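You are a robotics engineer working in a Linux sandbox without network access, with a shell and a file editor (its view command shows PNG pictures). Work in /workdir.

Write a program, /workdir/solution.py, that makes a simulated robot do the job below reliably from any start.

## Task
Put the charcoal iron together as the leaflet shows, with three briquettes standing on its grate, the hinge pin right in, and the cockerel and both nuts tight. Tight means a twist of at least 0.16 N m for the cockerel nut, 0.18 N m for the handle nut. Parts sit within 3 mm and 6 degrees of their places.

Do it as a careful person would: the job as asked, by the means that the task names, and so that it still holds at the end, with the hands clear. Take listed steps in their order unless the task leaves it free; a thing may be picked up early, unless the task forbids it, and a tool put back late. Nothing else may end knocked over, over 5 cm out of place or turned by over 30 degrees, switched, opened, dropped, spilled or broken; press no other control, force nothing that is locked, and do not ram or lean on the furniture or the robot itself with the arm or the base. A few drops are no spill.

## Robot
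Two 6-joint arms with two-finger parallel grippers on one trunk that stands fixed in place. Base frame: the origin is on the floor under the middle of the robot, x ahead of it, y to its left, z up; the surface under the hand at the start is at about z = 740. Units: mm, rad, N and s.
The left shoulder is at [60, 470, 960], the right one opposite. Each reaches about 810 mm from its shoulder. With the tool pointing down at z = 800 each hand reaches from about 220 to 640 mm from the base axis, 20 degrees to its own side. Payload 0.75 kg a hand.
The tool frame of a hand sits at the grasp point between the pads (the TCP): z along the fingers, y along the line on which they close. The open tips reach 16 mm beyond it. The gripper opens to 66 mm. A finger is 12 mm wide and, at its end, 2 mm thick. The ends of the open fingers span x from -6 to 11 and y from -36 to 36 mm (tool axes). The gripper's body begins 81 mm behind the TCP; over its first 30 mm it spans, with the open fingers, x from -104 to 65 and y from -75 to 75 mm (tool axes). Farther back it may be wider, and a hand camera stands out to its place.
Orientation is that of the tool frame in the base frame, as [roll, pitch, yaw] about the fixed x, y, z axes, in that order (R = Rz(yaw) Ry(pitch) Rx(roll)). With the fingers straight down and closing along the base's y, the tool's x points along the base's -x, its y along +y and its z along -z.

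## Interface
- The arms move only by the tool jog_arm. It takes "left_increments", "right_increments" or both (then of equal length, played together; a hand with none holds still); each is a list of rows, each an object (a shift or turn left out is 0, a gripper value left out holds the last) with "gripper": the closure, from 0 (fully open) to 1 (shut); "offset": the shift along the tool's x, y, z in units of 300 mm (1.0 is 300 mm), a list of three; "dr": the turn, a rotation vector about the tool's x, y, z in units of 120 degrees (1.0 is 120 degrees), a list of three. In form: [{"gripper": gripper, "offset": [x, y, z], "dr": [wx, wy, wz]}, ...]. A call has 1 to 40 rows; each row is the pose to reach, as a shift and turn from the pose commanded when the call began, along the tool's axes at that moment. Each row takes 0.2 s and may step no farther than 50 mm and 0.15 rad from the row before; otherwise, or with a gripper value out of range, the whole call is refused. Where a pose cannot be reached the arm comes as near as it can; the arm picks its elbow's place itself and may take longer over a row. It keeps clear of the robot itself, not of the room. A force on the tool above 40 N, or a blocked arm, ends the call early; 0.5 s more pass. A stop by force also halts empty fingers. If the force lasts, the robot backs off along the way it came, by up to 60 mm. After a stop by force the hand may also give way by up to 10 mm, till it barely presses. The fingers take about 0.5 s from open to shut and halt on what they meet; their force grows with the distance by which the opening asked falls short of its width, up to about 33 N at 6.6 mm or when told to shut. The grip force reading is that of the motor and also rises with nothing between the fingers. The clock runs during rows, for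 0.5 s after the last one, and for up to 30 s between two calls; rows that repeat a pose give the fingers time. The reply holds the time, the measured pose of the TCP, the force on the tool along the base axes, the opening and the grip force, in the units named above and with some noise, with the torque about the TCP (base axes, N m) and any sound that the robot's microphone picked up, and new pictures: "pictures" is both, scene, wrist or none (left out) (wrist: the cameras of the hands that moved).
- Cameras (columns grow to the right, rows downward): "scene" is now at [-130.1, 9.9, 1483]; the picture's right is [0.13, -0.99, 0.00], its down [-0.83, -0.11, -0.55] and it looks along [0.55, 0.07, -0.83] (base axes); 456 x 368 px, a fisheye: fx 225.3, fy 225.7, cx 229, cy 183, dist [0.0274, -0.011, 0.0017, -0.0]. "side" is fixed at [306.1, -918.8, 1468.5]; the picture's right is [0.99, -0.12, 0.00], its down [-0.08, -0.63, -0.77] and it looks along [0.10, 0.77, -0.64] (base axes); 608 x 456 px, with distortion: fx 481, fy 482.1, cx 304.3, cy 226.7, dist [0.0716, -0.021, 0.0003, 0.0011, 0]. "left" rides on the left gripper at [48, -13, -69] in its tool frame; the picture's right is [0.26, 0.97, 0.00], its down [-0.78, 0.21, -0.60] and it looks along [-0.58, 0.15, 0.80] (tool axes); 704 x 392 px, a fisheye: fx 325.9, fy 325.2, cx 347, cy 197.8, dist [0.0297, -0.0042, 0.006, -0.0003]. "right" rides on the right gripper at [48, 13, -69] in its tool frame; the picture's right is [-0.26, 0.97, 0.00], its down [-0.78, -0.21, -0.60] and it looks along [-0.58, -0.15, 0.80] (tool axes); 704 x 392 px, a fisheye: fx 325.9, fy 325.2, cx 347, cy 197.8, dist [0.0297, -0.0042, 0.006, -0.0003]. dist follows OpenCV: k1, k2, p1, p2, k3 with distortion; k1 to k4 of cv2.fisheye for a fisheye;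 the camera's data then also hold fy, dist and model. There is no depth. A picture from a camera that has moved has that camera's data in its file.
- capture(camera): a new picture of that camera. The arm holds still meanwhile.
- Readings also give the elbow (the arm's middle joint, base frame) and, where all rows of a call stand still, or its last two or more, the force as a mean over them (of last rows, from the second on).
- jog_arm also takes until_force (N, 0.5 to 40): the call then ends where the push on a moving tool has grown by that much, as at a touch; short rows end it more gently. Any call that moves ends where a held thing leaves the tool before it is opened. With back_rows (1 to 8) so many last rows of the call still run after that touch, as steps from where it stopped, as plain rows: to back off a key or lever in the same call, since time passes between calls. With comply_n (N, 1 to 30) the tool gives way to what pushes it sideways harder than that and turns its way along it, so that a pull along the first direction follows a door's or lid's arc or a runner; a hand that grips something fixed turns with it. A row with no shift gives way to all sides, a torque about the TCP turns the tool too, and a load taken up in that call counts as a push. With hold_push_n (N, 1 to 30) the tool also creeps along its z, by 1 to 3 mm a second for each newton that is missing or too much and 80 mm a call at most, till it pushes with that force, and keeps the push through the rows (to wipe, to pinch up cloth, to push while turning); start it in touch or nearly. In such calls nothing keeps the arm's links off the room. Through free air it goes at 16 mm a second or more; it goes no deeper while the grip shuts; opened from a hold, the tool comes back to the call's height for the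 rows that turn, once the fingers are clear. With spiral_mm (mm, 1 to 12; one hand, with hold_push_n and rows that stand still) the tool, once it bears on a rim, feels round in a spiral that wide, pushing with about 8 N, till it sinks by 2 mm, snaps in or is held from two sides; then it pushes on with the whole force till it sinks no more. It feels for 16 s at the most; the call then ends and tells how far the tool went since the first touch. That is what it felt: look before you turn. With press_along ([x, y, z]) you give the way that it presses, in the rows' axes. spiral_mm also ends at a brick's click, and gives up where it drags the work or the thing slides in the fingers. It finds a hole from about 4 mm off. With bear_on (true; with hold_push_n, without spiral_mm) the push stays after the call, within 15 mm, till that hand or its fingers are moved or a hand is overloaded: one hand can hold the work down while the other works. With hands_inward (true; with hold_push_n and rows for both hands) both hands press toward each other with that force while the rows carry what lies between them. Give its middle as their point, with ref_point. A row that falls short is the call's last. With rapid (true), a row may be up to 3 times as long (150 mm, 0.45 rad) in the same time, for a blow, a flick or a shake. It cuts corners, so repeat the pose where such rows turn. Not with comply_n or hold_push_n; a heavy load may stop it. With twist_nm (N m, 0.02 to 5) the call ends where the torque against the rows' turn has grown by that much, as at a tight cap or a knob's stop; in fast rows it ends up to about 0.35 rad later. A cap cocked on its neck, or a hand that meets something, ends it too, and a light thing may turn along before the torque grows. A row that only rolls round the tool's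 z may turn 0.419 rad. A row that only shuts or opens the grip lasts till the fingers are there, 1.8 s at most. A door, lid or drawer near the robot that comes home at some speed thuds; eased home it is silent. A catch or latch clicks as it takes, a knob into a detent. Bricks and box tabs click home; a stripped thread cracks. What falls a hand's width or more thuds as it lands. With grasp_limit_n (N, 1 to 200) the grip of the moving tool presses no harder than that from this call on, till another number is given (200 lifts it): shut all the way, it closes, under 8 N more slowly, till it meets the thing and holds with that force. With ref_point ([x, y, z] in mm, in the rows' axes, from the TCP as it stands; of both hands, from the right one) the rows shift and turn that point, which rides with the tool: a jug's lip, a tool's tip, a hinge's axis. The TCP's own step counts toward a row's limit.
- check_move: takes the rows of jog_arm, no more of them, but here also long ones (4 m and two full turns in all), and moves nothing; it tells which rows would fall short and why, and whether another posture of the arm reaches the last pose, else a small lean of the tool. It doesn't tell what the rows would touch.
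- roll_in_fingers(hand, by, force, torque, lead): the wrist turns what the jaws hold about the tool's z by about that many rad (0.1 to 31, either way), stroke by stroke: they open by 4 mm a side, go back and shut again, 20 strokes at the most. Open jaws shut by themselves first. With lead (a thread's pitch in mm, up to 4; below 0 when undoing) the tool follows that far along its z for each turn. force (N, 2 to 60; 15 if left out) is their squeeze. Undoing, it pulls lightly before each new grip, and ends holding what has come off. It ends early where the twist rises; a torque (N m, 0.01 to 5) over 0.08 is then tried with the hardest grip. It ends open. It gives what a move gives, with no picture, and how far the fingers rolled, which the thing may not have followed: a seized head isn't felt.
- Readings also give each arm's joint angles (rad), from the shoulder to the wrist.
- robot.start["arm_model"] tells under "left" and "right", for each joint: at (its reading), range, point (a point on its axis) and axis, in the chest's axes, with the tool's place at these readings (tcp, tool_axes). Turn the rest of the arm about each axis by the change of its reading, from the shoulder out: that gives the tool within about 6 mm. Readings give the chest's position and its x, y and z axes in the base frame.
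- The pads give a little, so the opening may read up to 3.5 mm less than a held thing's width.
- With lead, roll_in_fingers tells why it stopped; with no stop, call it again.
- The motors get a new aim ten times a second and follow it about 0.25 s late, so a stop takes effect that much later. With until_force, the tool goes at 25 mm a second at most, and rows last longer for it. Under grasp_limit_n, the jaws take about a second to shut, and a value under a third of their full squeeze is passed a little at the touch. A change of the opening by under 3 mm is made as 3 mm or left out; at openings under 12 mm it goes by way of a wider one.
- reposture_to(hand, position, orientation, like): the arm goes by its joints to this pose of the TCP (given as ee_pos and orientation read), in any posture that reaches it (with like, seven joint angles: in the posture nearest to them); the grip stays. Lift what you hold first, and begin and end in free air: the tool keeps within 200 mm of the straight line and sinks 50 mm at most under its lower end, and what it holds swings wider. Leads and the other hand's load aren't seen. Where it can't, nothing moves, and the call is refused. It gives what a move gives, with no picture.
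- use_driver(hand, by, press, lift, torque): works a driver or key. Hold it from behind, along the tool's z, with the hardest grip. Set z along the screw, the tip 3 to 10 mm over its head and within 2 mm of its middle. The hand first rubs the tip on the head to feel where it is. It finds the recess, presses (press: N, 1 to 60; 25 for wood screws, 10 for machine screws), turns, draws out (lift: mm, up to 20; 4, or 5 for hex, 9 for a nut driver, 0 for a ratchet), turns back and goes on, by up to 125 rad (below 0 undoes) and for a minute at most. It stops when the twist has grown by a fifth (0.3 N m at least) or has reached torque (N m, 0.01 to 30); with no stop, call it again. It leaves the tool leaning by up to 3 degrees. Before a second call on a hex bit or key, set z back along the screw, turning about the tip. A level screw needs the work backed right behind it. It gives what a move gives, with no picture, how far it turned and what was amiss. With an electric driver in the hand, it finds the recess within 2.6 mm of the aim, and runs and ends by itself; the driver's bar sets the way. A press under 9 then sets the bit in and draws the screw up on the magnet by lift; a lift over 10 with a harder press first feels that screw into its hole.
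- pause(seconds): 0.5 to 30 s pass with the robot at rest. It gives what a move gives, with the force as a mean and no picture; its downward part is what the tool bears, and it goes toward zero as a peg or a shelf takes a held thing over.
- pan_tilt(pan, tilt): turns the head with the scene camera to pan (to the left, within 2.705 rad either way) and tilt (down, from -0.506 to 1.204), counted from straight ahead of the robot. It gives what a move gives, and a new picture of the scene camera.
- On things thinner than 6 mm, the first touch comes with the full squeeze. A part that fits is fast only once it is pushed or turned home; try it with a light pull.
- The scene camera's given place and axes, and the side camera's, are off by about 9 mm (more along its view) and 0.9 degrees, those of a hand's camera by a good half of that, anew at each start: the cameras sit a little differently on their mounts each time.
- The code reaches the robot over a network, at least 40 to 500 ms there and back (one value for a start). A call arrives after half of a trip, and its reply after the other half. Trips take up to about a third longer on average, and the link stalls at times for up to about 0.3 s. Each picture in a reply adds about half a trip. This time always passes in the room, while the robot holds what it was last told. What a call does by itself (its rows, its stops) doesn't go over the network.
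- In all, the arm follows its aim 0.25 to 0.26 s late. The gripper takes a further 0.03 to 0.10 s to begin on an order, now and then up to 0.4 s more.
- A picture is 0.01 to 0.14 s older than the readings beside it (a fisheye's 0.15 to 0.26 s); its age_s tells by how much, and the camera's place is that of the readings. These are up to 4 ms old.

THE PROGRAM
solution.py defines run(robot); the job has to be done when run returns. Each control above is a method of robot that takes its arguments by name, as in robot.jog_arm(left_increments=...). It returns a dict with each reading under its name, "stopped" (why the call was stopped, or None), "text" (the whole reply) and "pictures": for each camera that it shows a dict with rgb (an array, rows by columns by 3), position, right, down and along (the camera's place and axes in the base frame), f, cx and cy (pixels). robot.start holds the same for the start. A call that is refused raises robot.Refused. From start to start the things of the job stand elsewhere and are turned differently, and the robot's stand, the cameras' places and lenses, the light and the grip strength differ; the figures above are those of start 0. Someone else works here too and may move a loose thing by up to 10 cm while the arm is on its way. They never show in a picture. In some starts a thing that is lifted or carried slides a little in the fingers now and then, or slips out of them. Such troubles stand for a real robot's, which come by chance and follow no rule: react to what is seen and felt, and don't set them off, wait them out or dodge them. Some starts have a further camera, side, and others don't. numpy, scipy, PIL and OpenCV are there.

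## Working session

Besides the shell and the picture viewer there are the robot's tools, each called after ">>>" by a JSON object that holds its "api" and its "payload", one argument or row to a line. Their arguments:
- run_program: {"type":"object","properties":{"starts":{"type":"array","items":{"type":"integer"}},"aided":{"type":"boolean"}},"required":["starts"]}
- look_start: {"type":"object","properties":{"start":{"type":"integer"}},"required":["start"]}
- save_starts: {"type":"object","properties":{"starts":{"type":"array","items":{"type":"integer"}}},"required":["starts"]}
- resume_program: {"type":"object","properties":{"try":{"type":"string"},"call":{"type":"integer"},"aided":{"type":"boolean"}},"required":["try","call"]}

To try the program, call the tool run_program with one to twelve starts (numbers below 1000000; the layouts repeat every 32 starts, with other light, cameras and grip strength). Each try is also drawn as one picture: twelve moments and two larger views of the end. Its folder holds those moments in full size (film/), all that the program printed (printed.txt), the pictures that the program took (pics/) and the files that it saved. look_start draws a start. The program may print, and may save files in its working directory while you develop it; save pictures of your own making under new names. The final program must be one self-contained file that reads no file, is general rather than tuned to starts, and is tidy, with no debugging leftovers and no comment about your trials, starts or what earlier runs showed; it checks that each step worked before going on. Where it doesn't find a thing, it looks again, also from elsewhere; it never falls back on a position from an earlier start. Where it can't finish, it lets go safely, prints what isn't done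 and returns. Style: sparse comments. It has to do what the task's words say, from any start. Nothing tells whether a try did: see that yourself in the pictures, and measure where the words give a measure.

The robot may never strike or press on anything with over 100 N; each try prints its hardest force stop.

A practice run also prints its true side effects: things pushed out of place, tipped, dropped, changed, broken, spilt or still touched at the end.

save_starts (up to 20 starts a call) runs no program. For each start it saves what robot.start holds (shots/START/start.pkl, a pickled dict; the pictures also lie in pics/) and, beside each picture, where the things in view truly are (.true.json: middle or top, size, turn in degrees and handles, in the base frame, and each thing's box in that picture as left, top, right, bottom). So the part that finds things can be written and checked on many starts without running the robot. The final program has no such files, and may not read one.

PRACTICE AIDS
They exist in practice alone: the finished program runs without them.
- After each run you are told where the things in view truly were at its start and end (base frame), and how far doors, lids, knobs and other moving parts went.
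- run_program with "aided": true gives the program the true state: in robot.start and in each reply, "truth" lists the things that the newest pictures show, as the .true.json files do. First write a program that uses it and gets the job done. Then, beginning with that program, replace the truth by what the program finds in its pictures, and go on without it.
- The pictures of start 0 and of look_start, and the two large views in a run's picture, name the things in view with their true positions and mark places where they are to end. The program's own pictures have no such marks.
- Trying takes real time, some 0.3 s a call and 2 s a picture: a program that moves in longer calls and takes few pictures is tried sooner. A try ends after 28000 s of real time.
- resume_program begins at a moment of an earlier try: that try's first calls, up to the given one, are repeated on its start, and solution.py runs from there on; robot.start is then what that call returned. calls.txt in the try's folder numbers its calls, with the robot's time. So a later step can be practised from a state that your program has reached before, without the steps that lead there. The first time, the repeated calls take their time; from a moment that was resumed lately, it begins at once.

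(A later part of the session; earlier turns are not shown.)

```bash
cd /workdir && cat src/a_geom.py src/b_shape.py src/c_parts.py
```

```text
"""Assembles the charcoal iron with two arms, guided by the cameras on the hands.

The parts' edges are fitted in the pictures, and one Kalman filter follows the parts' poses together with
the errors of the arms' joints and camera mounts. Lengths are in mm, poses are 4 x 4 matrices.
"""
import copy
from collections import Counter
from functools import lru_cache
from types import SimpleNamespace

import cv2
import numpy as np
from scipy.ndimage import uniform_filter
from scipy.spatial import ConvexHull
from scipy.spatial.transform import Rotation

DEG = np.pi / 180
X, Y, Z = np.eye(3)
TABLE = 740.0
norm = np.linalg.norm


class Trouble(Exception):
    """A step did not work."""


# Geometry

def unit(v):
    return v / (norm(v, axis=-1, keepdims=True) + 1e-12)


def frame(p=(0, 0, 0), R=None):
    T = np.zeros(np.shape(p)[:-1] + (4, 4)) + np.eye(4)
    T[..., :3, 3] = p
    if R is not None:
        T[..., :3, :3] = R
    return T


def shift(x=0.0, y=0.0, z=0.0):
    return frame(np.stack(np.broadcast_arrays(x, y, z), -1))


def skew(v):
    return np.array([[0, -v[2], v[1]], [v[2], 0, -v[0]], [-v[1], v[0], 0]])


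def turn(axis, degrees):
    a = np.asarray(degrees)[..., None, None] * DEG
    K = skew(axis)
    return frame(np.zeros(a.shape[:-2] + (3,)), np.eye(3) + np.sin(a) * K + (1 - np.cos(a)) * (K @ K))


def twist(v):
    return frame(v[..., :3], Rotation.from_rotvec(v[..., 3:]).as_matrix())


def untwist(T):
    return np.concatenate([T[..., :3, 3], Rotation.from_matrix(T[..., :3, :3]).as_rotvec()], -1)


def inv(T):
    R = np.swapaxes(T[..., :3, :3], -1, -2)
    return frame(-(R @ T[..., :3, 3:])[..., 0], R)


def carry(T, P):
    P = np.asarray(P)
    return P @ np.swapaxes(T[..., :3, :3], -1, -2) + (T[..., None, :3, 3] if P.ndim > 1 else T[..., :3, 3])


def adjoint(T):
    R = T[:3, :3]
    return np.block([[R, skew(T[:3, 3]) @ R], [np.zeros((3, 3)), R]])


def heading(v):
    return np.arctan2(v[..., 1], v[..., 0]) / DEG


def wrap(degrees):
    return (degrees + 180) % 360 - 180


def angle(a, b):
    return np.arccos(np.clip((unit(a) * unit(b)).sum(-1), -1, 1)) / DEG


def blend(A, B, t):
    return A @ twist(untwist(inv(A) @ B) * np.asarray(t)[..., None])


def spread(mm, degrees):
    return np.diag(np.r_[np.broadcast_to(mm, 3), np.broadcast_to(degrees, 3) * DEG] ** 2)


def mesh(*ranges):
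    return [a.ravel() for a in np.meshgrid(*ranges, indexing="ij")]


# Shapes

class Piece:
    """A stack of outlines (counter-clockwise about the stacking direction) joined by facets."""

    def __init__(self, rings, tone, solid=True, drawn=True):
        r = np.array(rings, float)
        nxt = np.roll(r, -1, 1)
        side = unit(np.cross(nxt[1:] - r[:-1], r[1:] - nxt[:-1]))
        cap = unit(np.cross(r - r[:, :1], nxt - r[:, :1]).sum(1))
        faces = np.concatenate([np.broadcast_to(-cap[0], side[:1].shape), side,
                                np.broadcast_to(cap[-1], side[:1].shape)])
        around = np.stack([r, nxt, faces[:-1], faces[1:]], 2).reshape(-1, 4, 3)
        along = np.stack([r[:-1], r[1:], np.roll(side, 1, 1), side], 2).reshape(-1, 4, 3)
        self.edges = np.concatenate([around, along])
        if callable(drawn):
            self.edges = self.edges[drawn(self.edges[:, :2].mean(1))]
        elif not drawn:
            self.edges = self.edges[:0]
        self.sharp = (self.edges[:, 2] * self.edges[:, 3]).sum(1) < 0.78
        self.points = r.reshape(-1, 3) if solid else None
        self.tone = tone

    def moved(self, T):
        self.edges = np.concatenate([carry(T, self.edges[:, :2]), self.edges[:, 2:] @ T[:3, :3].T], 1)
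        if self.points is not None:
            self.points = carry(T, self.points)
        return self


def prism(outline, z0, z1, tone, **options):
    return Piece([[(x, y, z) for x, y in outline] for z in (z0, z1)], tone, **options)


def box(xs, ys, zs, tone, **options):
    (a, b), (c, d) = sorted(xs), sorted(ys)
    return prism([(a, c), (b, c), (b, d), (a, d)], *zs, tone, **options)


def circle(radius, n=20, x=0.0, y=0.0):
    a = np.arange(n) * 2 * np.pi / n
    return np.c_[x + radius * np.cos(a), y + radius * np.sin(a)]


def lathe(profile, tone, n=20, x=0.0, y=0.0, **options):
    return Piece([np.c_[circle(r, n, x, y), np.full(n, z)] for r, z in profile], tone, **options)


def mark(outline, z, tone, closed=True):
    """A line on a face that looks along +z, such as a hole's rim."""
    piece = prism(outline, z - 1, z, tone, solid=False)
    n = len(outline)
    piece.edges = piece.edges[n:2 * n - (not closed)]
    piece.edges[:, 2] = Z
    piece.sharp = np.ones(len(piece.edges), bool)
    return piece


class Shape:
    def __init__(self, pieces):
        self.edges = np.concatenate([p.edges for p in pieces])
        self.sharp = np.concatenate([p.sharp for p in pieces])
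        self.tone = np.concatenate([np.full(len(p.edges), p.tone) for p in pieces])
        self.hulls = [ConvexHull(p.points) for p in pieces if p.points is not None]
        planes = [np.unique(h.equations.round(4), axis=0) for h in self.hulls]
        self.planes = np.concatenate(planes).astype(np.float32)
        self.first = np.cumsum([0] + [len(p) for p in planes[:-1]])
        self.corners = np.concatenate([h.points[h.vertices] for h in self.hulls])
        self.centre = (self.corners.min(0) + self.corners.max(0)) / 2
        self.half = np.ptp(self.corners, axis=0) / 2
        self.radius = norm(self.corners - self.centre, axis=1).max()

    @lru_cache(None)
    def skin(self, pitch):
        """Points all over the surface, about pitch apart."""
        points = [self.corners]
        for hull in self.hulls:
            for a, b, c in hull.points[hull.simplices]:
                n = int(1.5 * max(norm(b - a), norm(c - b), norm(a - c)) / pitch) + 1
                i, j = np.tril_indices(n + 1)
                points.append(a + np.outer(i / n, b - a) + np.outer(j / n, c - b))
        points = np.concatenate(points)
        points = points[self.depth(points) > -0.5]
        points = points[np.argsort(-norm(points - self.centre, axis=1))]
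        return points[np.unique(np.round(points / pitch), axis=0, return_index=True)[1]]

    def depth(self, P):
        """Roughly the distance of points from the shape, negative inside."""
        d = np.float32(P) @ self.planes[:, :3].T + self.planes[:, 3]
        return np.maximum.reduceat(d, self.first, axis=1).min(1)

    def distance(self, P):
        """The least distance of each set of points from the shape, a lower bound where it is large."""
        d = (abs(P - self.centre) - self.half).max(-1)
        near = d < 16
        if near.any():
            d[near] = np.maximum(d[near], self.depth(P[near]))
        return d.min(-1)

    def hides(self, eye, P, grow=-0.25, reach=1.0):
        """Whether the shape lies between the eye and each point."""
        ray = P - eye
        t = np.clip(ray @ (self.centre - eye) / (ray * ray).sum(1), 0, reach)
        near = norm(eye + ray * t[:, None] - self.centre, axis=1) < self.radius + max(grow, 0)
        out = np.zeros(len(P), bool)
        if near.any():
            rate = np.float32(ray[near]) @ self.planes[:, :3].T
            rate[rate == 0] = 1e-9
            t = np.float32(grow - self.planes[:, :3] @ eye - self.planes[:, 3]) / rate
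            enter = np.maximum.reduceat(np.where(rate < 0, t, 0), self.first, axis=1)
            leave = np.minimum.reduceat(np.where(rate > 0, t, reach), self.first, axis=1)
            out[near] = (np.maximum(enter, 0) < np.minimum(leave, reach)).any(1)
        return out

    def seen_edges(self, eye, pitch):
        """Points on the edges that show from the eye, about pitch (rad) apart."""
        a, b, n1, n2 = self.edges.transpose(1, 0, 2)
        sight = eye - (a + b) / 2
        f1, f2 = (n1 * sight).sum(1) > 0, (n2 * sight).sum(1) > 0
        use = np.flatnonzero((f1 != f2) | (self.sharp & f1))
        seen = norm(np.cross(b - a, unit(sight)), axis=1) / norm(sight, axis=1)
        ends = np.cumsum(seen[use]) / pitch
        at = np.arange(0.5, ends[-1], 1.0) if len(use) else np.zeros(0)
        k = np.searchsorted(ends, at)
        e = use[k]
        t = 1 - (ends[k] - at) * pitch / seen[e]
        P = a[e] + (b - a)[e] * t[:, None]
        out = unit(np.cross((b - a)[e], P - eye))
        out *= np.where((out * (n1 + n2)[e]).sum(1) < 0, -1, 1)[:, None]
        keep = ~self.hides(eye, P)
        beyond = P + out * norm(P - eye, axis=1)[:, None] * 0.005
        rim = (f1 != f2)[e] & ~self.hides(eye, beyond, 0, 9)
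        return SimpleNamespace(P=P[keep], out=out[keep], rim=rim[keep], tone=self.tone[e][keep])


# The parts. The iron's frame has its origin under the rear wall, x toward the nose and z up.

IRON, STEEL, BRASS, RED, WOOD, BARE, BORE = range(7)
STATIONS = np.array([0, 24.8, 63.7, 104.2, 134.7, 164.7, 195.3, 220])
WIDTHS = np.array([43.8, 49.8, 53.7, 52.8, 47.7, 36.7, 19.3, 1.3])
SOLE, RIM, WALL, DECK, LID = 7.8, 78.2, 4.0, 166.7, 2.8
HINGE_X, HINGE_Z, LUG = -12.9, 86.5, 41.7
FRONT_STUD, FRONT_TOP = 189.0, 92.4
STUDS, STUD_TOP = (30.0, 140.0), 102.3
SHORT, LONG = 20.0, 38.0
BIRD = np.array([
    (3.2, 14.8), (4.4, 20.4), (16.2, 29.6), (14.6, 37.2), (18.9, 36.2), (14.9, 44.9), (19.6, 43.0), (17.2, 49.0),
    (11.1, 51.2), (5.6, 45.5), (3.6, 36.7), (-1.4, 33.6), (-7.0, 37.5), (-9.1, 44.1), (-10.0, 52.9), (-15.2, 53.8),
    (-19.1, 51.8), (-18.4, 48.0), (-22.4, 45.6), (-17.7, 44.1), (-17.6, 40.9), (-15.7, 39.1), (-15.8, 30.5),
    (-12.3, 23.3), (-5.7, 18.9), (-4.7, 13.9)])
BOTH = (-1, 1)


def half_width(x):
    return np.interp(x, STATIONS, WIDTHS)


def mirrored(x, w):
    return np.r_[np.c_[x, -np.array(w)], np.c_[x, w][::-1]]


def wall_piece(a, b, side, z, **options):
    u, v = half_width([a, b])
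    outline = np.array([(a, u - WALL), (b, v - WALL), (b, v), (a, u)]) * [1, side]
    return prism(outline[::side], z, RIM, IRON, **options)


def body_shape():
    def top(middle):
        return middle[:, 2] > RIM - 1

    outline = mirrored(STATIONS, WIDTHS)
    nose = np.r_[DECK, STATIONS[6:]]
    pieces = [prism(outline, SOLE, RIM - 5, IRON, solid=False, drawn=lambda middle: middle[:, 2] < RIM - 12),
              prism(outline, 0, SOLE, STEEL, drawn=False),
              prism(mirrored(nose, half_width(nose)), SOLE, RIM, IRON, drawn=top),
              box((0, WALL), (-WIDTHS[0], WIDTHS[0]), (SOLE, RIM), IRON, drawn=top),
              lathe([(2.8, RIM), (2.8, FRONT_TOP)], STEEL, 12, FRONT_STUD),
              box((-7.2, 0), (-17, 17), (9.5, 16.5), IRON),
              mark(circle(11, 16, 34.5), 0, IRON).moved(turn(Y, -90))]
    notches = 21 + 20.96 * np.arange(7)
    for s in BOTH:
        pieces += [box((-21.6, 0), (s * 34.2, s * LUG), (65, 95), IRON),
                   box((-7.2, 0), (s * 17, s * 26), (9.5, 46.4), IRON)]
        pieces += [mark(circle(3.65, 12, HINGE_X, s * HINGE_Z), y, IRON).moved(turn(X, 90 * s)) for y in (-34.2, LUG)]
        pieces += [wall_piece(a, b, s, SOLE, drawn=False) for a, b in zip(STATIONS, np.r_[STATIONS[1:5], DECK])]
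        pieces += [wall_piece(a, b, s, RIM - 5, solid=False, drawn=top)
                   for a, b in zip(np.r_[WALL, notches + 6], np.r_[notches - 6, DECK])]
    return Shape(pieces)


def lid_shape():
    return Shape([prism(mirrored(STATIONS, WIDTHS), 0, LID, IRON),
                  box((-21, 0), (-32.8, 32.8), (0, 15.5), IRON),
                  box((65.8, 107.7), (-7.7, 7.7), (LID, 16.5), IRON),
                  mark(circle(4.4, 12, FRONT_STUD + 0.3), LID, IRON),
                  *(lathe([(2.8, LID), (2.8, STUD_TOP)], STEEL, 12, x) for x in STUDS),
                  *(mark(circle(3.5, 12, -13.1, s * 7.8), 32.8, IRON).moved(turn(X, 90 * s)) for s in BOTH)])


def grate_shape():
    outline = mirrored([0, 19.1, 58.4, 99, 129.7, 160], [39, 44.1, 48.2, 47.3, 42.1, 29.6])
    return Shape([prism(outline, 5.9, 9.5, IRON), prism(outline * [0.9, 0.8] + [8, 0], 0, 5.9, IRON, drawn=False),
                  *(box((x - 1.8, x + 1.8), (-12.6, 12.6), (9.5, 56), IRON) for x in (53.4, 101.7)),
                  *(box((4.6, 155.4), (s * 22.1, s * 23.8), (9.5, 13.3), IRON) for s in BOTH)])


def briquette_shape():
    return Shape([lathe([(19, 0), (19, 44)], IRON, 6), mark(circle(4.5, 12), 44, IRON)])


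def shutter_shape():
    return Shape([prism(mirrored([0, 2.6, 46], [18.2, 20.8, 20.8]), 0, 2.6, BRASS),
                  box((34.3, 45.6), (-8.8, 8.8), (2.6, 12.5), BRASS)])


def pin_shape():
    return Shape([lathe([(6, 0), (8, 2), (8, 16)], BRASS), lathe([(2.45, 16), (2.45, 99), (1.2, 104)], STEEL, 12)])


def cockerel_shape():
    lobes = [0, 1, 24, 25], [1, 2, 11, 22, 23, 24], [2, 3, 5, 7, 8, 9, 10, 11], [11, 12, 13, 21, 22], \
        [13, 14, 15, 16, 17, 19, 21]
    bird = [prism(BIRD, -3.5, 3.5, BRASS, solid=False)] + [prism(BIRD[i], -3.5, 3.5, BRASS, drawn=False) for i in lobes]
    return Shape([*(piece.moved(turn(X, 90)) for piece in bird),
                  lathe([(12.5, 0), (12.5, 4.4), (10.8, 9.5), (6.8, 14.9)], BRASS),
                  mark(circle(4), 0, BRASS).moved(turn(X, 180))])


def sleeve_shape(length):
    return Shape([lathe([(8.1, 0), (8.1, length)], STEEL), mark(circle(3.45), length, STEEL),
                  mark(circle(3.45), 0, STEEL).moved(turn(X, 180))])


def shield_shape():
    a = np.linspace(0, np.pi / 2, 6)
    corner = np.c_[55.7 + 18.3 * np.cos(a), 8.7 + 18.3 * np.sin(a)]
    half = np.r_[corner, corner[::-1] * [-1, 1]]
    return Shape([prism(np.r_[half, -half], 0, 2, BRASS), *(mark(circle(3.6, 12, s * 55), 2, BRASS) for s in BOTH)])


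def handle_shape():
    grip = lathe([(11.6 - 2.2 * u * u, 39.5 * u) for u in np.linspace(-1, 1, 7)], RED)
    return Shape([grip.moved(shift(z=11.5) @ turn(Y, 90)),
                  *(box((s * 39.5, s * 72), (-11.5, 11.5), (0, 23), RED) for s in BOTH),
                  *(mark(circle(4.4, 12, s * 55.4), 23, RED) for s in BOTH)])


def nut_shape():
    return Shape([lathe([(7.7, 0), (7.7, 5.8)], BRASS), lathe([(12.7, 5.8), (12.7, 13.4), (11.7, 14.8)], BRASS),
                  mark(circle(3), 14.8, BRASS)])


def board_shape():
    return Shape([box((-80, 80), (-125, 125), (0, 8), WOOD), box((15.5, 73.5), (10.2, 30.2), (8, 23.7), WOOD),
                  box((65.8, 76.6), (-79, -61.2), (8, 16.1), WOOD),
                  *(lathe([(2.7, 8), (2.7, 17.3)], WOOD, 8, -55, y) for y in range(-100, 101, 50))])


def stand_shape():
    return Shape([box((-50, 50), (-35, 35), (0, 6), WOOD),
                  *(box((s * 26, s * 34), (t * 27.5, t * 35), (6, 19), WOOD) for s in BOTH for t in BOTH)])


def leaflet_shape():
    side = [(0, 0), (200, 0), (129, 265), (122, 268), (-3, 3)]
    return Shape([prism(side, -207, 207, STEEL, drawn=False).moved(turn(X, 90))])


@lru_cache(None)
def finger_shape(gap):
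    side = np.array([(8.4, 16), (19.7, -39.5), (26.8, -46.7), (28.8, -52.9), (28.4, -59.6), (26.8, -65.4),
                     (24, -81), (-26, -81), (-20.6, -39.5), (-1.5, 16)])
    inner = gap / 2 + 0.09 * (16 - side[:, 1])
    outer = gap / 2 + np.where(side[:, 1] > 0, 1.9, 25.3 + 0.32 * (-39.5 - side[:, 1]))
    pieces = []
    for s in BOTH:
        rings = np.array([np.c_[side[:, 0], s * y, side[:, 1]] for y in (inner, outer)])[::s]
        pieces += [Piece(rings, IRON, solid=False, drawn=lambda middle: middle[:, 2] > -64),
                   Piece(rings[:, [0, 1, 8, 9]], IRON, drawn=False), Piece(rings[:, 1:9], IRON, drawn=False)]
    return Shape(pieces)


@lru_cache(None)
def palm_shape(side):
    return Shape([box((-26, 26), (-76, 76), (-125, -81), IRON), box((-35, 35), (-35, 35), (-215, -125), IRON),
                  box((-106, -55), (-24, 24), (-150, -92), IRON), box((-60, -26), (-24, 24), (-160, -120), IRON),
                  box((36, 64), (0, side * 26), (-92, -60), IRON)])


PLATFORM = Shape([box((-400, 182), (-640, 640), (TABLE, 835), IRON),
                  *(lathe([(80, 835), (80, 1000)], IRON, 12, 60, s * 470) for s in BOTH)])
```

```bash
cd /workdir && cat src/d_view.py src/e_arm.py
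```

```text
# Pictures

def camera_pose(picture):
    axes = np.array([picture["right"], picture["down"], picture["along"]]).T
    return frame(picture["position"], Rotation.from_matrix(axes).as_matrix())


def soft(x):
    return 1 / (1 + np.exp(-np.clip(x, -30, 30)))


def pick(image, uv):
    """An image's values at any array of pixel positions."""
    flat = np.float32(uv).reshape(-1, 2)
    n = len(flat)
    flat = np.concatenate([flat, np.zeros((-n % 256 + 256, 2), np.float32)]).reshape(-1, 256, 2)
    out = cv2.remap(image, flat, None, cv2.INTER_LINEAR, borderMode=cv2.BORDER_REPLICATE)
    return out.reshape(-1, *image.shape[2:])[:n].reshape(uv.shape[:-1] + image.shape[2:]) / np.float32(255)


def backdrop(image, mask, default):
    """The smooth level of an image where the mask is set, spread over the rest."""
    pair = cv2.resize(np.float32(np.dstack([image * mask, mask])), None, fx=0.125, fy=0.125, interpolation=cv2.INTER_AREA)
    pair = cv2.GaussianBlur(pair, (0, 0), 3) + 0.1 * cv2.GaussianBlur(pair, (0, 0), 10)
    return cv2.resize((pair[..., 0] + 0.002 * default) / (pair[..., 1] + 0.002), image.shape[::-1])


class View:
    """A fisheye picture, with maps of its edges and of how much each pixel looks like each material."""

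    def __init__(self, picture, tint=None):
        self.f = np.array([picture["f"], picture["fy"]])
        self.c = np.array([picture["cx"], picture["cy"]])
        self.k = np.array(picture["dist"])
        self.rgb = picture["rgb"]
        self.size = np.array(self.rgb.shape[1::-1])
        pixels = np.dstack(np.indices(self.rgb.shape[:2])[::-1])
        self.free = np.uint8(255) * (norm((pixels - self.c) / self.f, axis=2) < 1.04)
        self.coarse = self.rays(pixels[1::4, 1::4] + 0.5).reshape(-1, 3)

        rgb = cv2.GaussianBlur(np.float32(self.rgb), (0, 0), 0.85) + 4
        self.slope = [np.int16(cv2.Sobel(rgb, cv2.CV_32F, *d, ksize=1) * 127.5) for d in ((1, 0), (0, 1))]
        light = rgb.mean(2)
        u, v = np.log(rgb[..., 0] / rgb[..., 1]), np.log(rgb[..., 1] / rgb[..., 2])
        if tint is None:
            table = (light > 110) & (u > -0.03) & (u < 0.2) & (v > 0.13) & (v < 0.36)
            tint = (np.median(u[table]), np.median(v[table])) if table.sum() > 500 else (0.1, 0.22)
        self.tint = tint
        u, v = u - tint[0], v - tint[1]
        table = (light > 80) & (abs(u) < 0.06) & (abs(v + 0.02) < 0.08)
        light = light / (np.median(light[table]) if table.sum() > 500 else 180)
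        table &= light > 0.7
        u, v = u - backdrop(u, table, 0), v - backdrop(v, table, 0)
        wood = soft((u - 0.11) / 0.025) * soft((0.2 - v + u) / 0.05) * soft((v - u + 0.16) / 0.04)
        light = light / backdrop(light, table | ((wood > 0.5) & (light > 0.6)), 1)
        lit = soft((light - 0.16) / 0.03)
        brass, red = soft((v - u - 0.2) / 0.05), soft((u - 0.38 - 0.3 * np.maximum(v - 0.3, 0)) / 0.05)
        self.light = np.uint8(255 * np.minimum(light, 1))
        self.like = np.uint8(255 * np.array([
            soft((0.66 - light) / 0.05) * soft((0.17 - v) / 0.04) * soft((0.2 - u) / 0.04) * soft((u + 0.2) / 0.03),
            np.maximum(soft((-0.07 - v) / 0.018), soft((0.72 - light) / 0.04) * (1 - brass) * (1 - red)),
            brass * lit, red * lit, wood * soft((light - 0.33) / 0.05),
            soft((0.08 - abs(u)) / 0.015) * soft((0.09 - abs(v - 0.02)) / 0.015) * soft((light - 0.5) / 0.05),
            soft((0.62 - light / cv2.morphologyEx(light, cv2.MORPH_CLOSE, np.ones((9, 9)))) / 0.06)]))

    def project(self, P):
        r = np.hypot(P[..., 0], P[..., 1]) + 1e-9
        a = np.minimum(np.arctan2(r, P[..., 2]), 1.7)
        s, k = a * a, self.k
        bent = a * (1 + s * (k[0] + s * (k[1] + s * (k[2] + s * k[3]))))
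        return self.c + self.f * P[..., :2] * (bent / r)[..., None]

    def rays(self, uv):
        m = (np.asarray(uv, float) - self.c) / self.f
        bent = norm(m, axis=-1) + 1e-9
        a, k = bent, self.k
        for _ in range(6):
            s = a * a
            a = bent / (1 + s * (k[0] + s * (k[1] + s * (k[2] + s * k[3]))))
        return np.concatenate([m * (np.sin(a) / bent)[..., None], np.cos(a)[..., None]], -1)

    def shows(self, uv, border=4):
        inside = ((uv > border) & (uv < self.size - 1 - border)).all(-1)
        return inside & (pick(self.free, uv) > 0.9)

    def edges_of(self, shape, T, others=(), pitch=4.0):
        """The visible edge points of a shape at T; T and the other things are in the camera's frame."""
        e = shape.seen_edges(inv(T)[:3, 3], pitch / self.f[0])
        Q = carry(T, e.P)
        keep = self.shows(self.project(Q))
        for other, where in others:
            back = inv(where)
            keep[keep] = ~other.hides(back[:3, 3], carry(back, Q[keep]), 0.3, 0.985)
        e.share = np.full(len(keep), (keep & e.rim).sum() / (e.rim.sum() + 1e-9))
        return SimpleNamespace(**{k: v[keep] for k, v in vars(e).items()})

    def lay(self, e, T):
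        """Pixels and outward normals of edge points, and how a shift of a point moves it along that normal."""
        Q = carry(T, e.P)
        uv = self.project(Q)
        J = np.stack([self.project(Q + 0.01 * a) - uv for a in (X, Y, Z)], -1) / 0.01 @ T[:3, :3]
        run = np.einsum("nij,nj->ni", J, np.cross(e.out, unit(Q) @ T[:3, :3]))
        n = unit(run[:, ::-1] * [1, -1])
        n *= np.sign(np.einsum("ni,nij,nj->n", n, J, e.out))[:, None]
        return uv, n, np.einsum("ni,nij->nj", n, J)

    def nearest_edges(self, e, uv, n, reach):
        """For each point, how far along its normal the likeliest edge lies, and how clear that edge is."""
        steps = np.arange(-np.ceil(reach) - 1, np.ceil(reach) + 1.1, 0.5)
        line = uv[:, None] + n[:, None] * steps[:, None]
        band = line[:, :, None] + (n[:, ::-1] * [1, -1])[:, None, None] * np.array([-1.5, 0, 1.5])[:, None]
        gx, gy = (pick(s, band).mean(2) for s in self.slope)
        nx, ny = n[:, 0, None, None], n[:, 1, None, None]
        across = gx * nx + gy * ny
        g, askew = norm(across, axis=2), norm(gx * ny - gy * nx, axis=2)
        like = np.zeros((2, *g.shape))
        for tone in np.unique(e.tone):
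            i = e.tone == tone
            like[:, i] = pick(self.like[tone], np.array([line[i] + n[i, None] * d for d in (-2.5, 2.5)]))
        inner = 0.08 + 0.92 * np.minimum(*like)
        outer = (0.1 + 0.9 * like[0]) * (1 - 0.6 * like[1])
        outer = np.where((e.tone == STEEL)[:, None], np.maximum(outer, 0.45), outer)
        clear = np.where(e.rim[:, None], outer, np.maximum(0.6 * inner, 0.25 * (e.tone == STEEL)[:, None]))
        clear = clear * g * g / (g * g + 8 + 50 * pick(self.light, line) + 3 * askew * askew) * (pick(self.free, line) > 0.9)
        clear[:, 1:-1] *= (g[:, 1:-1] >= g[:, :-2]) & (g[:, 1:-1] > g[:, 2:])
        best = 1 + np.argmax((clear * (g + 1) ** 0.3 * np.exp(-(steps / reach) ** 2))[:, 1:-1], axis=1)
        i = np.arange(len(uv))
        a, b, c = g[i, best - 1], g[i, best], g[i, best + 1]
        return steps[best] + 0.25 * np.clip((a - c) / (a - 2 * b + c - 1e-6), -1, 1), clear[i, best]

    def covered(self, shapes, grow):
        """The pixels that shapes, posed in the camera's frame and grown by some mm, cover."""
        mask = np.zeros(len(self.coarse), bool)
        for shape, T in shapes:
            back = inv(T)
            mask |= shape.hides(back[:3, 3], carry(back, 2000 * self.coarse), grow)
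        mask = np.float32(mask).reshape(self.size[1] // 4, -1)
        return cv2.resize(mask, tuple(self.size), interpolation=cv2.INTER_LINEAR) > 0.2

    def fit(self, shape, T, prior, cov, others, reaches, pitch):
        """Slides a shape from T onto the picture's edges; cov is the doubt of the prior, in the shape's frame."""
        stiff = np.linalg.inv(cov)
        for step, reach in enumerate(reaches):
            if step % 2 == 0:
                e = self.edges_of(shape, T, others, pitch)
                if e.rim.sum() < 4:
                    return SimpleNamespace(T=T, score=0.0, count=0.0, share=0.0, doubt=0.0)
            uv, n, G = self.lay(e, T)
            d, clear = self.nearest_edges(e, uv, n, reach)
            J = np.c_[G, np.cross(e.P, G)]
            off, x = untwist(inv(prior) @ T), np.zeros(6)
            for _ in range(4):
                r = d - J @ x
                w = clear / (1 + (r / (0.45 * reach)) ** 2) ** 2 / (0.5 + 0.35 * reach) ** 2
                info = J.T @ (J * w[:, None])
                x = np.linalg.solve(info + stiff, J.T @ (w * d) - stiff @ off)
            T = T @ twist(x)
        off = untwist(inv(prior) @ T)
        hit = np.minimum(clear * 1.6, 1) * np.exp(-0.5 * (r / 0.9) ** 2)
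        weight = np.where(e.rim, 1, 0.3)
        noise = np.linalg.inv(info + 1e-3 * stiff)
        return SimpleNamespace(T=T, score=hit @ weight / weight.sum(), count=weight.sum() * pitch, share=e.share[0],
                               doubt=off @ stiff @ off, error=noise @ (info + stiff) @ off, noise=noise)

    def seek(self, shape, T, cov, others=(), pitch=None):
        """The best fit of a shape that is expected at T, searched for as widely as its covariance asks."""
        size = shape.radius * self.f[0] / norm(carry(T, shape.centre))
        pitch = pitch or np.clip(size / 18, 2, 6)
        e = self.edges_of(shape, T, others, 2 * pitch)
        if e.rim.sum() < 3:
            return SimpleNamespace(T=T, score=0.0, count=0.0, share=0.0, doubt=0.0)
        G = self.lay(e, T)[2]
        J = np.c_[G, np.cross(e.P, G)]
        reach = 2.5 * np.sqrt(np.percentile((J @ cov * J).sum(1), 80))
        starts = [T]
        if reach > max(6, min(size / 5, 12)):
            starts += [U for _, U in self.scan(shape, T, min(reach, 90), 2)]
        first = np.clip(reach, 3, np.clip(size / 5, 4, 16))
        reaches = np.geomspace(first, 1.6, 4 if first < 5 else 6 if first < 9 else 10)
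        fits = [self.fit(shape, U, T, cov, others, reaches, pitch) for U in starts]
        return max(fits, key=lambda f: f.score * f.count / (f.count + size) - 0.004 * f.doubt)

    def scan(self, shape, T, reach, keep):
        """The best places of a shape's outline within reach (pixels) of T, as (score, pose)."""
        size = shape.radius * self.f[0] / norm(carry(T, shape.centre))
        e = shape.seen_edges(inv(T)[:3, 3], np.clip(size / 10, 2.5, 30) / self.f[0])
        if e.rim.sum() < 8:
            return []
        uv, n, _ = self.lay(e, T)
        gap = np.clip(size / 14, 2, 5)
        steps = np.arange(-(reach // gap), reach // gap + 1) * gap
        moves = np.stack(np.meshgrid(steps, steps), -1)
        score = np.zeros(moves.shape[:2])
        for tone in np.unique(e.tone[e.rim]):
            i = e.rim & (e.tone == tone)
            at = moves[:, :, None] + uv[i]
            within, beyond = (pick(self.like[tone], at + n[i] * d * gap) for d in (-1, 1))
            score += np.where(self.shows(at, 0), within * (1 - 0.75 * beyond), 0.3).sum(2)
        score /= e.rim.sum()
        peaks = np.argwhere(score >= cv2.dilate(score, np.ones((5, 5))))
        peaks = sorted(peaks, key=lambda p: -score[tuple(p)])[:keep]
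        middle = uv.mean(0)
        found = []
        for p in peaks:
            a, b = self.rays(middle), self.rays(middle + moves[tuple(p)])
            found.append((score[tuple(p)], turn(unit(np.cross(a, b)), angle(a, b)) @ T))
        return found


# The arms. Their six joints are the waist, shoulder, elbow, forearm roll, wrist pitch and wrist roll.

LOW = np.array([-1.9, -1.815, 0.035, -3.054, 0.15, -3.054])
HIGH = np.array([1.9, 1.2217, 3.1067, 3.054, 2.199, 3.054])
UPPER_ARM, CRANK, FOREARM, HAND = np.hypot(300, 59.55), np.arctan2(59.55, 300), 300.0, 199.8
OPEN = 66.0
DOWN = turn(Y, 180)
PAD = shift(3.4, 0, 10)
# How far each joint comes to rest from its aim after moving backward and forward, by friction and weight
LAG = np.array([[0.08, 1.5, 0.8, 0.07, 0.12, 0.14], [-0.08, 0.3, 0.2, -0.07, -0.12, -0.14]]) * DEG


def shoulder(side):
    return np.array([60.0, -470.0 * side, 960.0])


def forward(side, q):
    a = np.moveaxis(np.asarray(q), -1, 0) / DEG
    return (frame(shoulder(side)) @ turn(Z, side * a[0]) @ turn(Y, a[1]) @ shift(59.55, 0, 300) @ turn(Y, a[2] - 90)
            @ shift(FOREARM) @ turn(X, side * a[3]) @ turn(Y, a[4]) @ turn(X, side * a[5]) @ shift(HAND) @ turn(Y, 90))


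def inverse(side, T):
    """The joints for tool poses, and how far (rad) they are from a limit, negative beyond it."""
    w = T[..., :3, 3] - T[..., :3, 2] * HAND - shoulder(side)
    waist, r = np.arctan2(w[..., 1], w[..., 0]), np.hypot(w[..., 0], w[..., 1])
    spare = UPPER_ARM + FOREARM - 6 - norm(w, axis=-1)
    d = np.clip(norm(w, axis=-1), 30, UPPER_ARM + FOREARM - 3)
    rise = np.arctan2(r, w[..., 2])
    upper = rise - np.arccos((UPPER_ARM ** 2 + d * d - FOREARM ** 2) / (2 * UPPER_ARM * d))
    pitch = np.arctan2(UPPER_ARM * np.cos(upper) - d * np.cos(rise), d * np.sin(rise) - UPPER_ARM * np.sin(upper))
    M = turn(Y, -pitch / DEG) @ turn(Z, -waist / DEG) @ T @ turn(Y, -90)
    q = np.stack([side * waist, upper - CRANK, pitch + np.pi / 2 - upper + CRANK,
                  side * np.arctan2(M[..., 1, 0], -M[..., 2, 0]), np.arccos(np.clip(M[..., 0, 0], -1, 1)),
                  side * np.arctan2(M[..., 0, 1], M[..., 0, 2])], -1)
    return q, np.minimum(np.minimum(q - LOW, HIGH - q).min(-1), spare / 100)


def attitude(yaw=0.0, lean=0.0, toward=0.0):
    """A tool that points down, turned by yaw and then leant so that its fingers point toward a heading."""
    return turn(Z, toward) @ turn(Y, -np.asarray(lean)) @ turn(Z, np.asarray(yaw) - toward) @ DOWN


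def eased(n):
    t = np.arange(1, n + 1) / n
    return t - 0.4 * np.sin(2 * np.pi * t) / (2 * np.pi)


class Arm:
    """One arm. Its joints truly stand at the readings plus the offsets, which the filter finds."""

    def __init__(self, robot, name, slot):
        self.robot, self.name, self.side = robot, name, 1 if name == "right" else -1
        self.slot, self.mount_slot = slice(slot, slot + 6), slice(slot + 6, slot + 12)
        self.offsets, self.trim, self.sense = np.zeros(6), np.zeros(6), np.full(6, 0.5)
        self.held, self.opening, self.halted = None, OPEN, False
        self.take(robot.start)
        self.lose_step()
        self.read_at_picture = self.read
        self.mount = inv(self.reading) @ camera_pose(robot.start["pictures"][name])

    def take(self, reply):
        def value(key):
            return np.array(reply[f"{self.name}_{key}"])

        self.reply = reply
        self.reading = frame(value("ee_pos"), Rotation.from_euler("xyz", value("orientation")).as_matrix())
        self.read = inverse(self.side, self.reading)[0]
        self.gap, self.force = float(value("finger_gap")), value("wrist_force")
        return reply

    @property
    def joints(self):
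        return self.read + self.offsets

    @property
    def pose(self):
        return forward(self.side, self.joints)

    @property
    def goal(self):
        """The joints that the arm was last sent to."""
        return self.target + self.offsets

    def jacobian(self, q):
        return untwist(inv(forward(self.side, q)) @ forward(self.side, q + 1e-5 * np.eye(6))).T / 1e-5

    def solve(self, T):
        q, slack = inverse(self.side, T)
        return q, np.minimum(slack, np.minimum(q - self.offsets - LOW, HIGH - q + self.offsets).min(-1))

    def lag(self):
        return LAG[0] + (LAG[1] - LAG[0]) * self.sense

    def play(self, path, opening=None, rest=0, **options):
        """Runs one call through a path of joints and lets the arm rest for so many rows."""
        aims = []
        for self.target in np.asarray(path) - self.offsets:
            wish = self.target + self.trim
            self.sense = np.clip(self.sense + (wish - self.wish) / (0.25 * DEG), 0, 1)
            self.wish = wish
            aims.append(np.clip(wish - self.lag(), LOW - 0.05 * np.eye(6)[4], HIGH))
        steps = untwist(inv(forward(self.side, self.aim)) @ forward(self.side, aims))
        rows = [{"offset": (s[:3] / 300).tolist(), "dr": (s[3:] / (120 * DEG)).tolist()} for s in steps]
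        rows += rows[-1:] * rest
        if opening is not None:
            self.opening = opening
            rows = [dict(row, gripper=1 - opening / OPEN) for row in rows]
        reply = self.take(self.robot.jog_arm(**{self.name + "_increments": rows}, **options))
        self.aim = aims[-1]
        self.halted = bool(reply["stopped"]) or "out of reach" in reply["text"]
        if self.halted or {"hold_push_n", "comply_n"} & set(options):
            self.lose_step()
        return reply

    def lose_step(self):
        """A call that ends early or gives way leaves the commanded pose known only roughly."""
        self.target, self.wish = self.read, self.read + self.trim
        self.aim, self.in_step = self.wish - self.lag(), False

    def regain_step(self):
        self.trim = np.zeros(6)
        self.aim = np.clip(self.read - self.lag(), LOW + 0.02, HIGH - 0.02)
        T = forward(self.side, self.aim)
        self.take(self.robot.reposture_to(
            hand=self.name, position=T[:3, 3].tolist(), like=np.insert(self.aim, 2, 0).tolist(),
            orientation=Rotation.from_matrix(T[:3, :3]).as_euler("xyz").tolist()))
        self.target = self.wish = self.aim + self.lag()
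        self.in_step = True

    def between(self, a, b, step):
        """Joints on the way from a to b, near enough to one another to be rows."""
        T = forward(self.side, a + np.outer(np.linspace(0, 1, 11), b - a))
        moves = untwist(inv(T[:-1]) @ T[1:])
        rows = max(norm(moves[:, :3], axis=1).max() / step, norm(moves[:, 3:], axis=1).max() / 0.12)
        return a + np.outer(eased(int(14 * rows) + 1), b - a)

    def follow(self, path, opening=None, rest=0, **options):
        for i in range(0, len(path), 22):
            last = i + 22 >= len(path)
            reply = self.play(path[i:i + 22], opening, rest * last, **{k: v for k, v in options.items() if last or k != "pictures"})
            if self.halted:
                break
        return reply

    def glide(self, T, step=12, opening=None, rest=2, **options):
        """Moves the tool in a straight line."""
        start = forward(self.side, self.goal)
        move = untwist(inv(start) @ T)
        n = int(max(norm(move[:3]) / step, norm(move[3:]) / 0.08)) + 1
        return self.follow(self.solve(blend(start, T, np.arange(1, n + 1) / n))[0], opening, rest, **options)

    def miss(self, point=PAD):
        """How far a point of the tool is from where it was sent, in the robot's axes."""
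        return (forward(self.side, self.goal) @ point - self.pose @ point)[:3, 3]

    def tune(self, point=PAD, free=None, gain=0.8):
        """Learns from the miss at a point of the tool, apart from the free direction, for the next moves."""
        J = adjoint(inv(point)) @ self.jacobian(self.joints)
        error = J @ (self.target - self.read) * np.repeat([gain, gain / 2], 3)
        if free is not None:
            along = free @ (self.pose @ point)[:3, :3]
            error[:3] -= along * (along @ error[:3])
        weight = np.linalg.inv(spread(0.2, 0.3))
        stiff = np.diag((np.array([0.4, 0.25, 0.25, 0.6, 0.6, 0.6]) * DEG) ** -2)
        self.trim = np.clip(self.trim + np.linalg.solve(J.T @ weight @ J + stiff, J.T @ weight @ error), -0.04, 0.04)

    def grip(self, opening, **options):
        """Moves the fingers alone."""
        self.opening = opening
        return self.take(self.robot.jog_arm(**{self.name + "_increments": [{"gripper": 1 - opening / OPEN}]}, **options))
```

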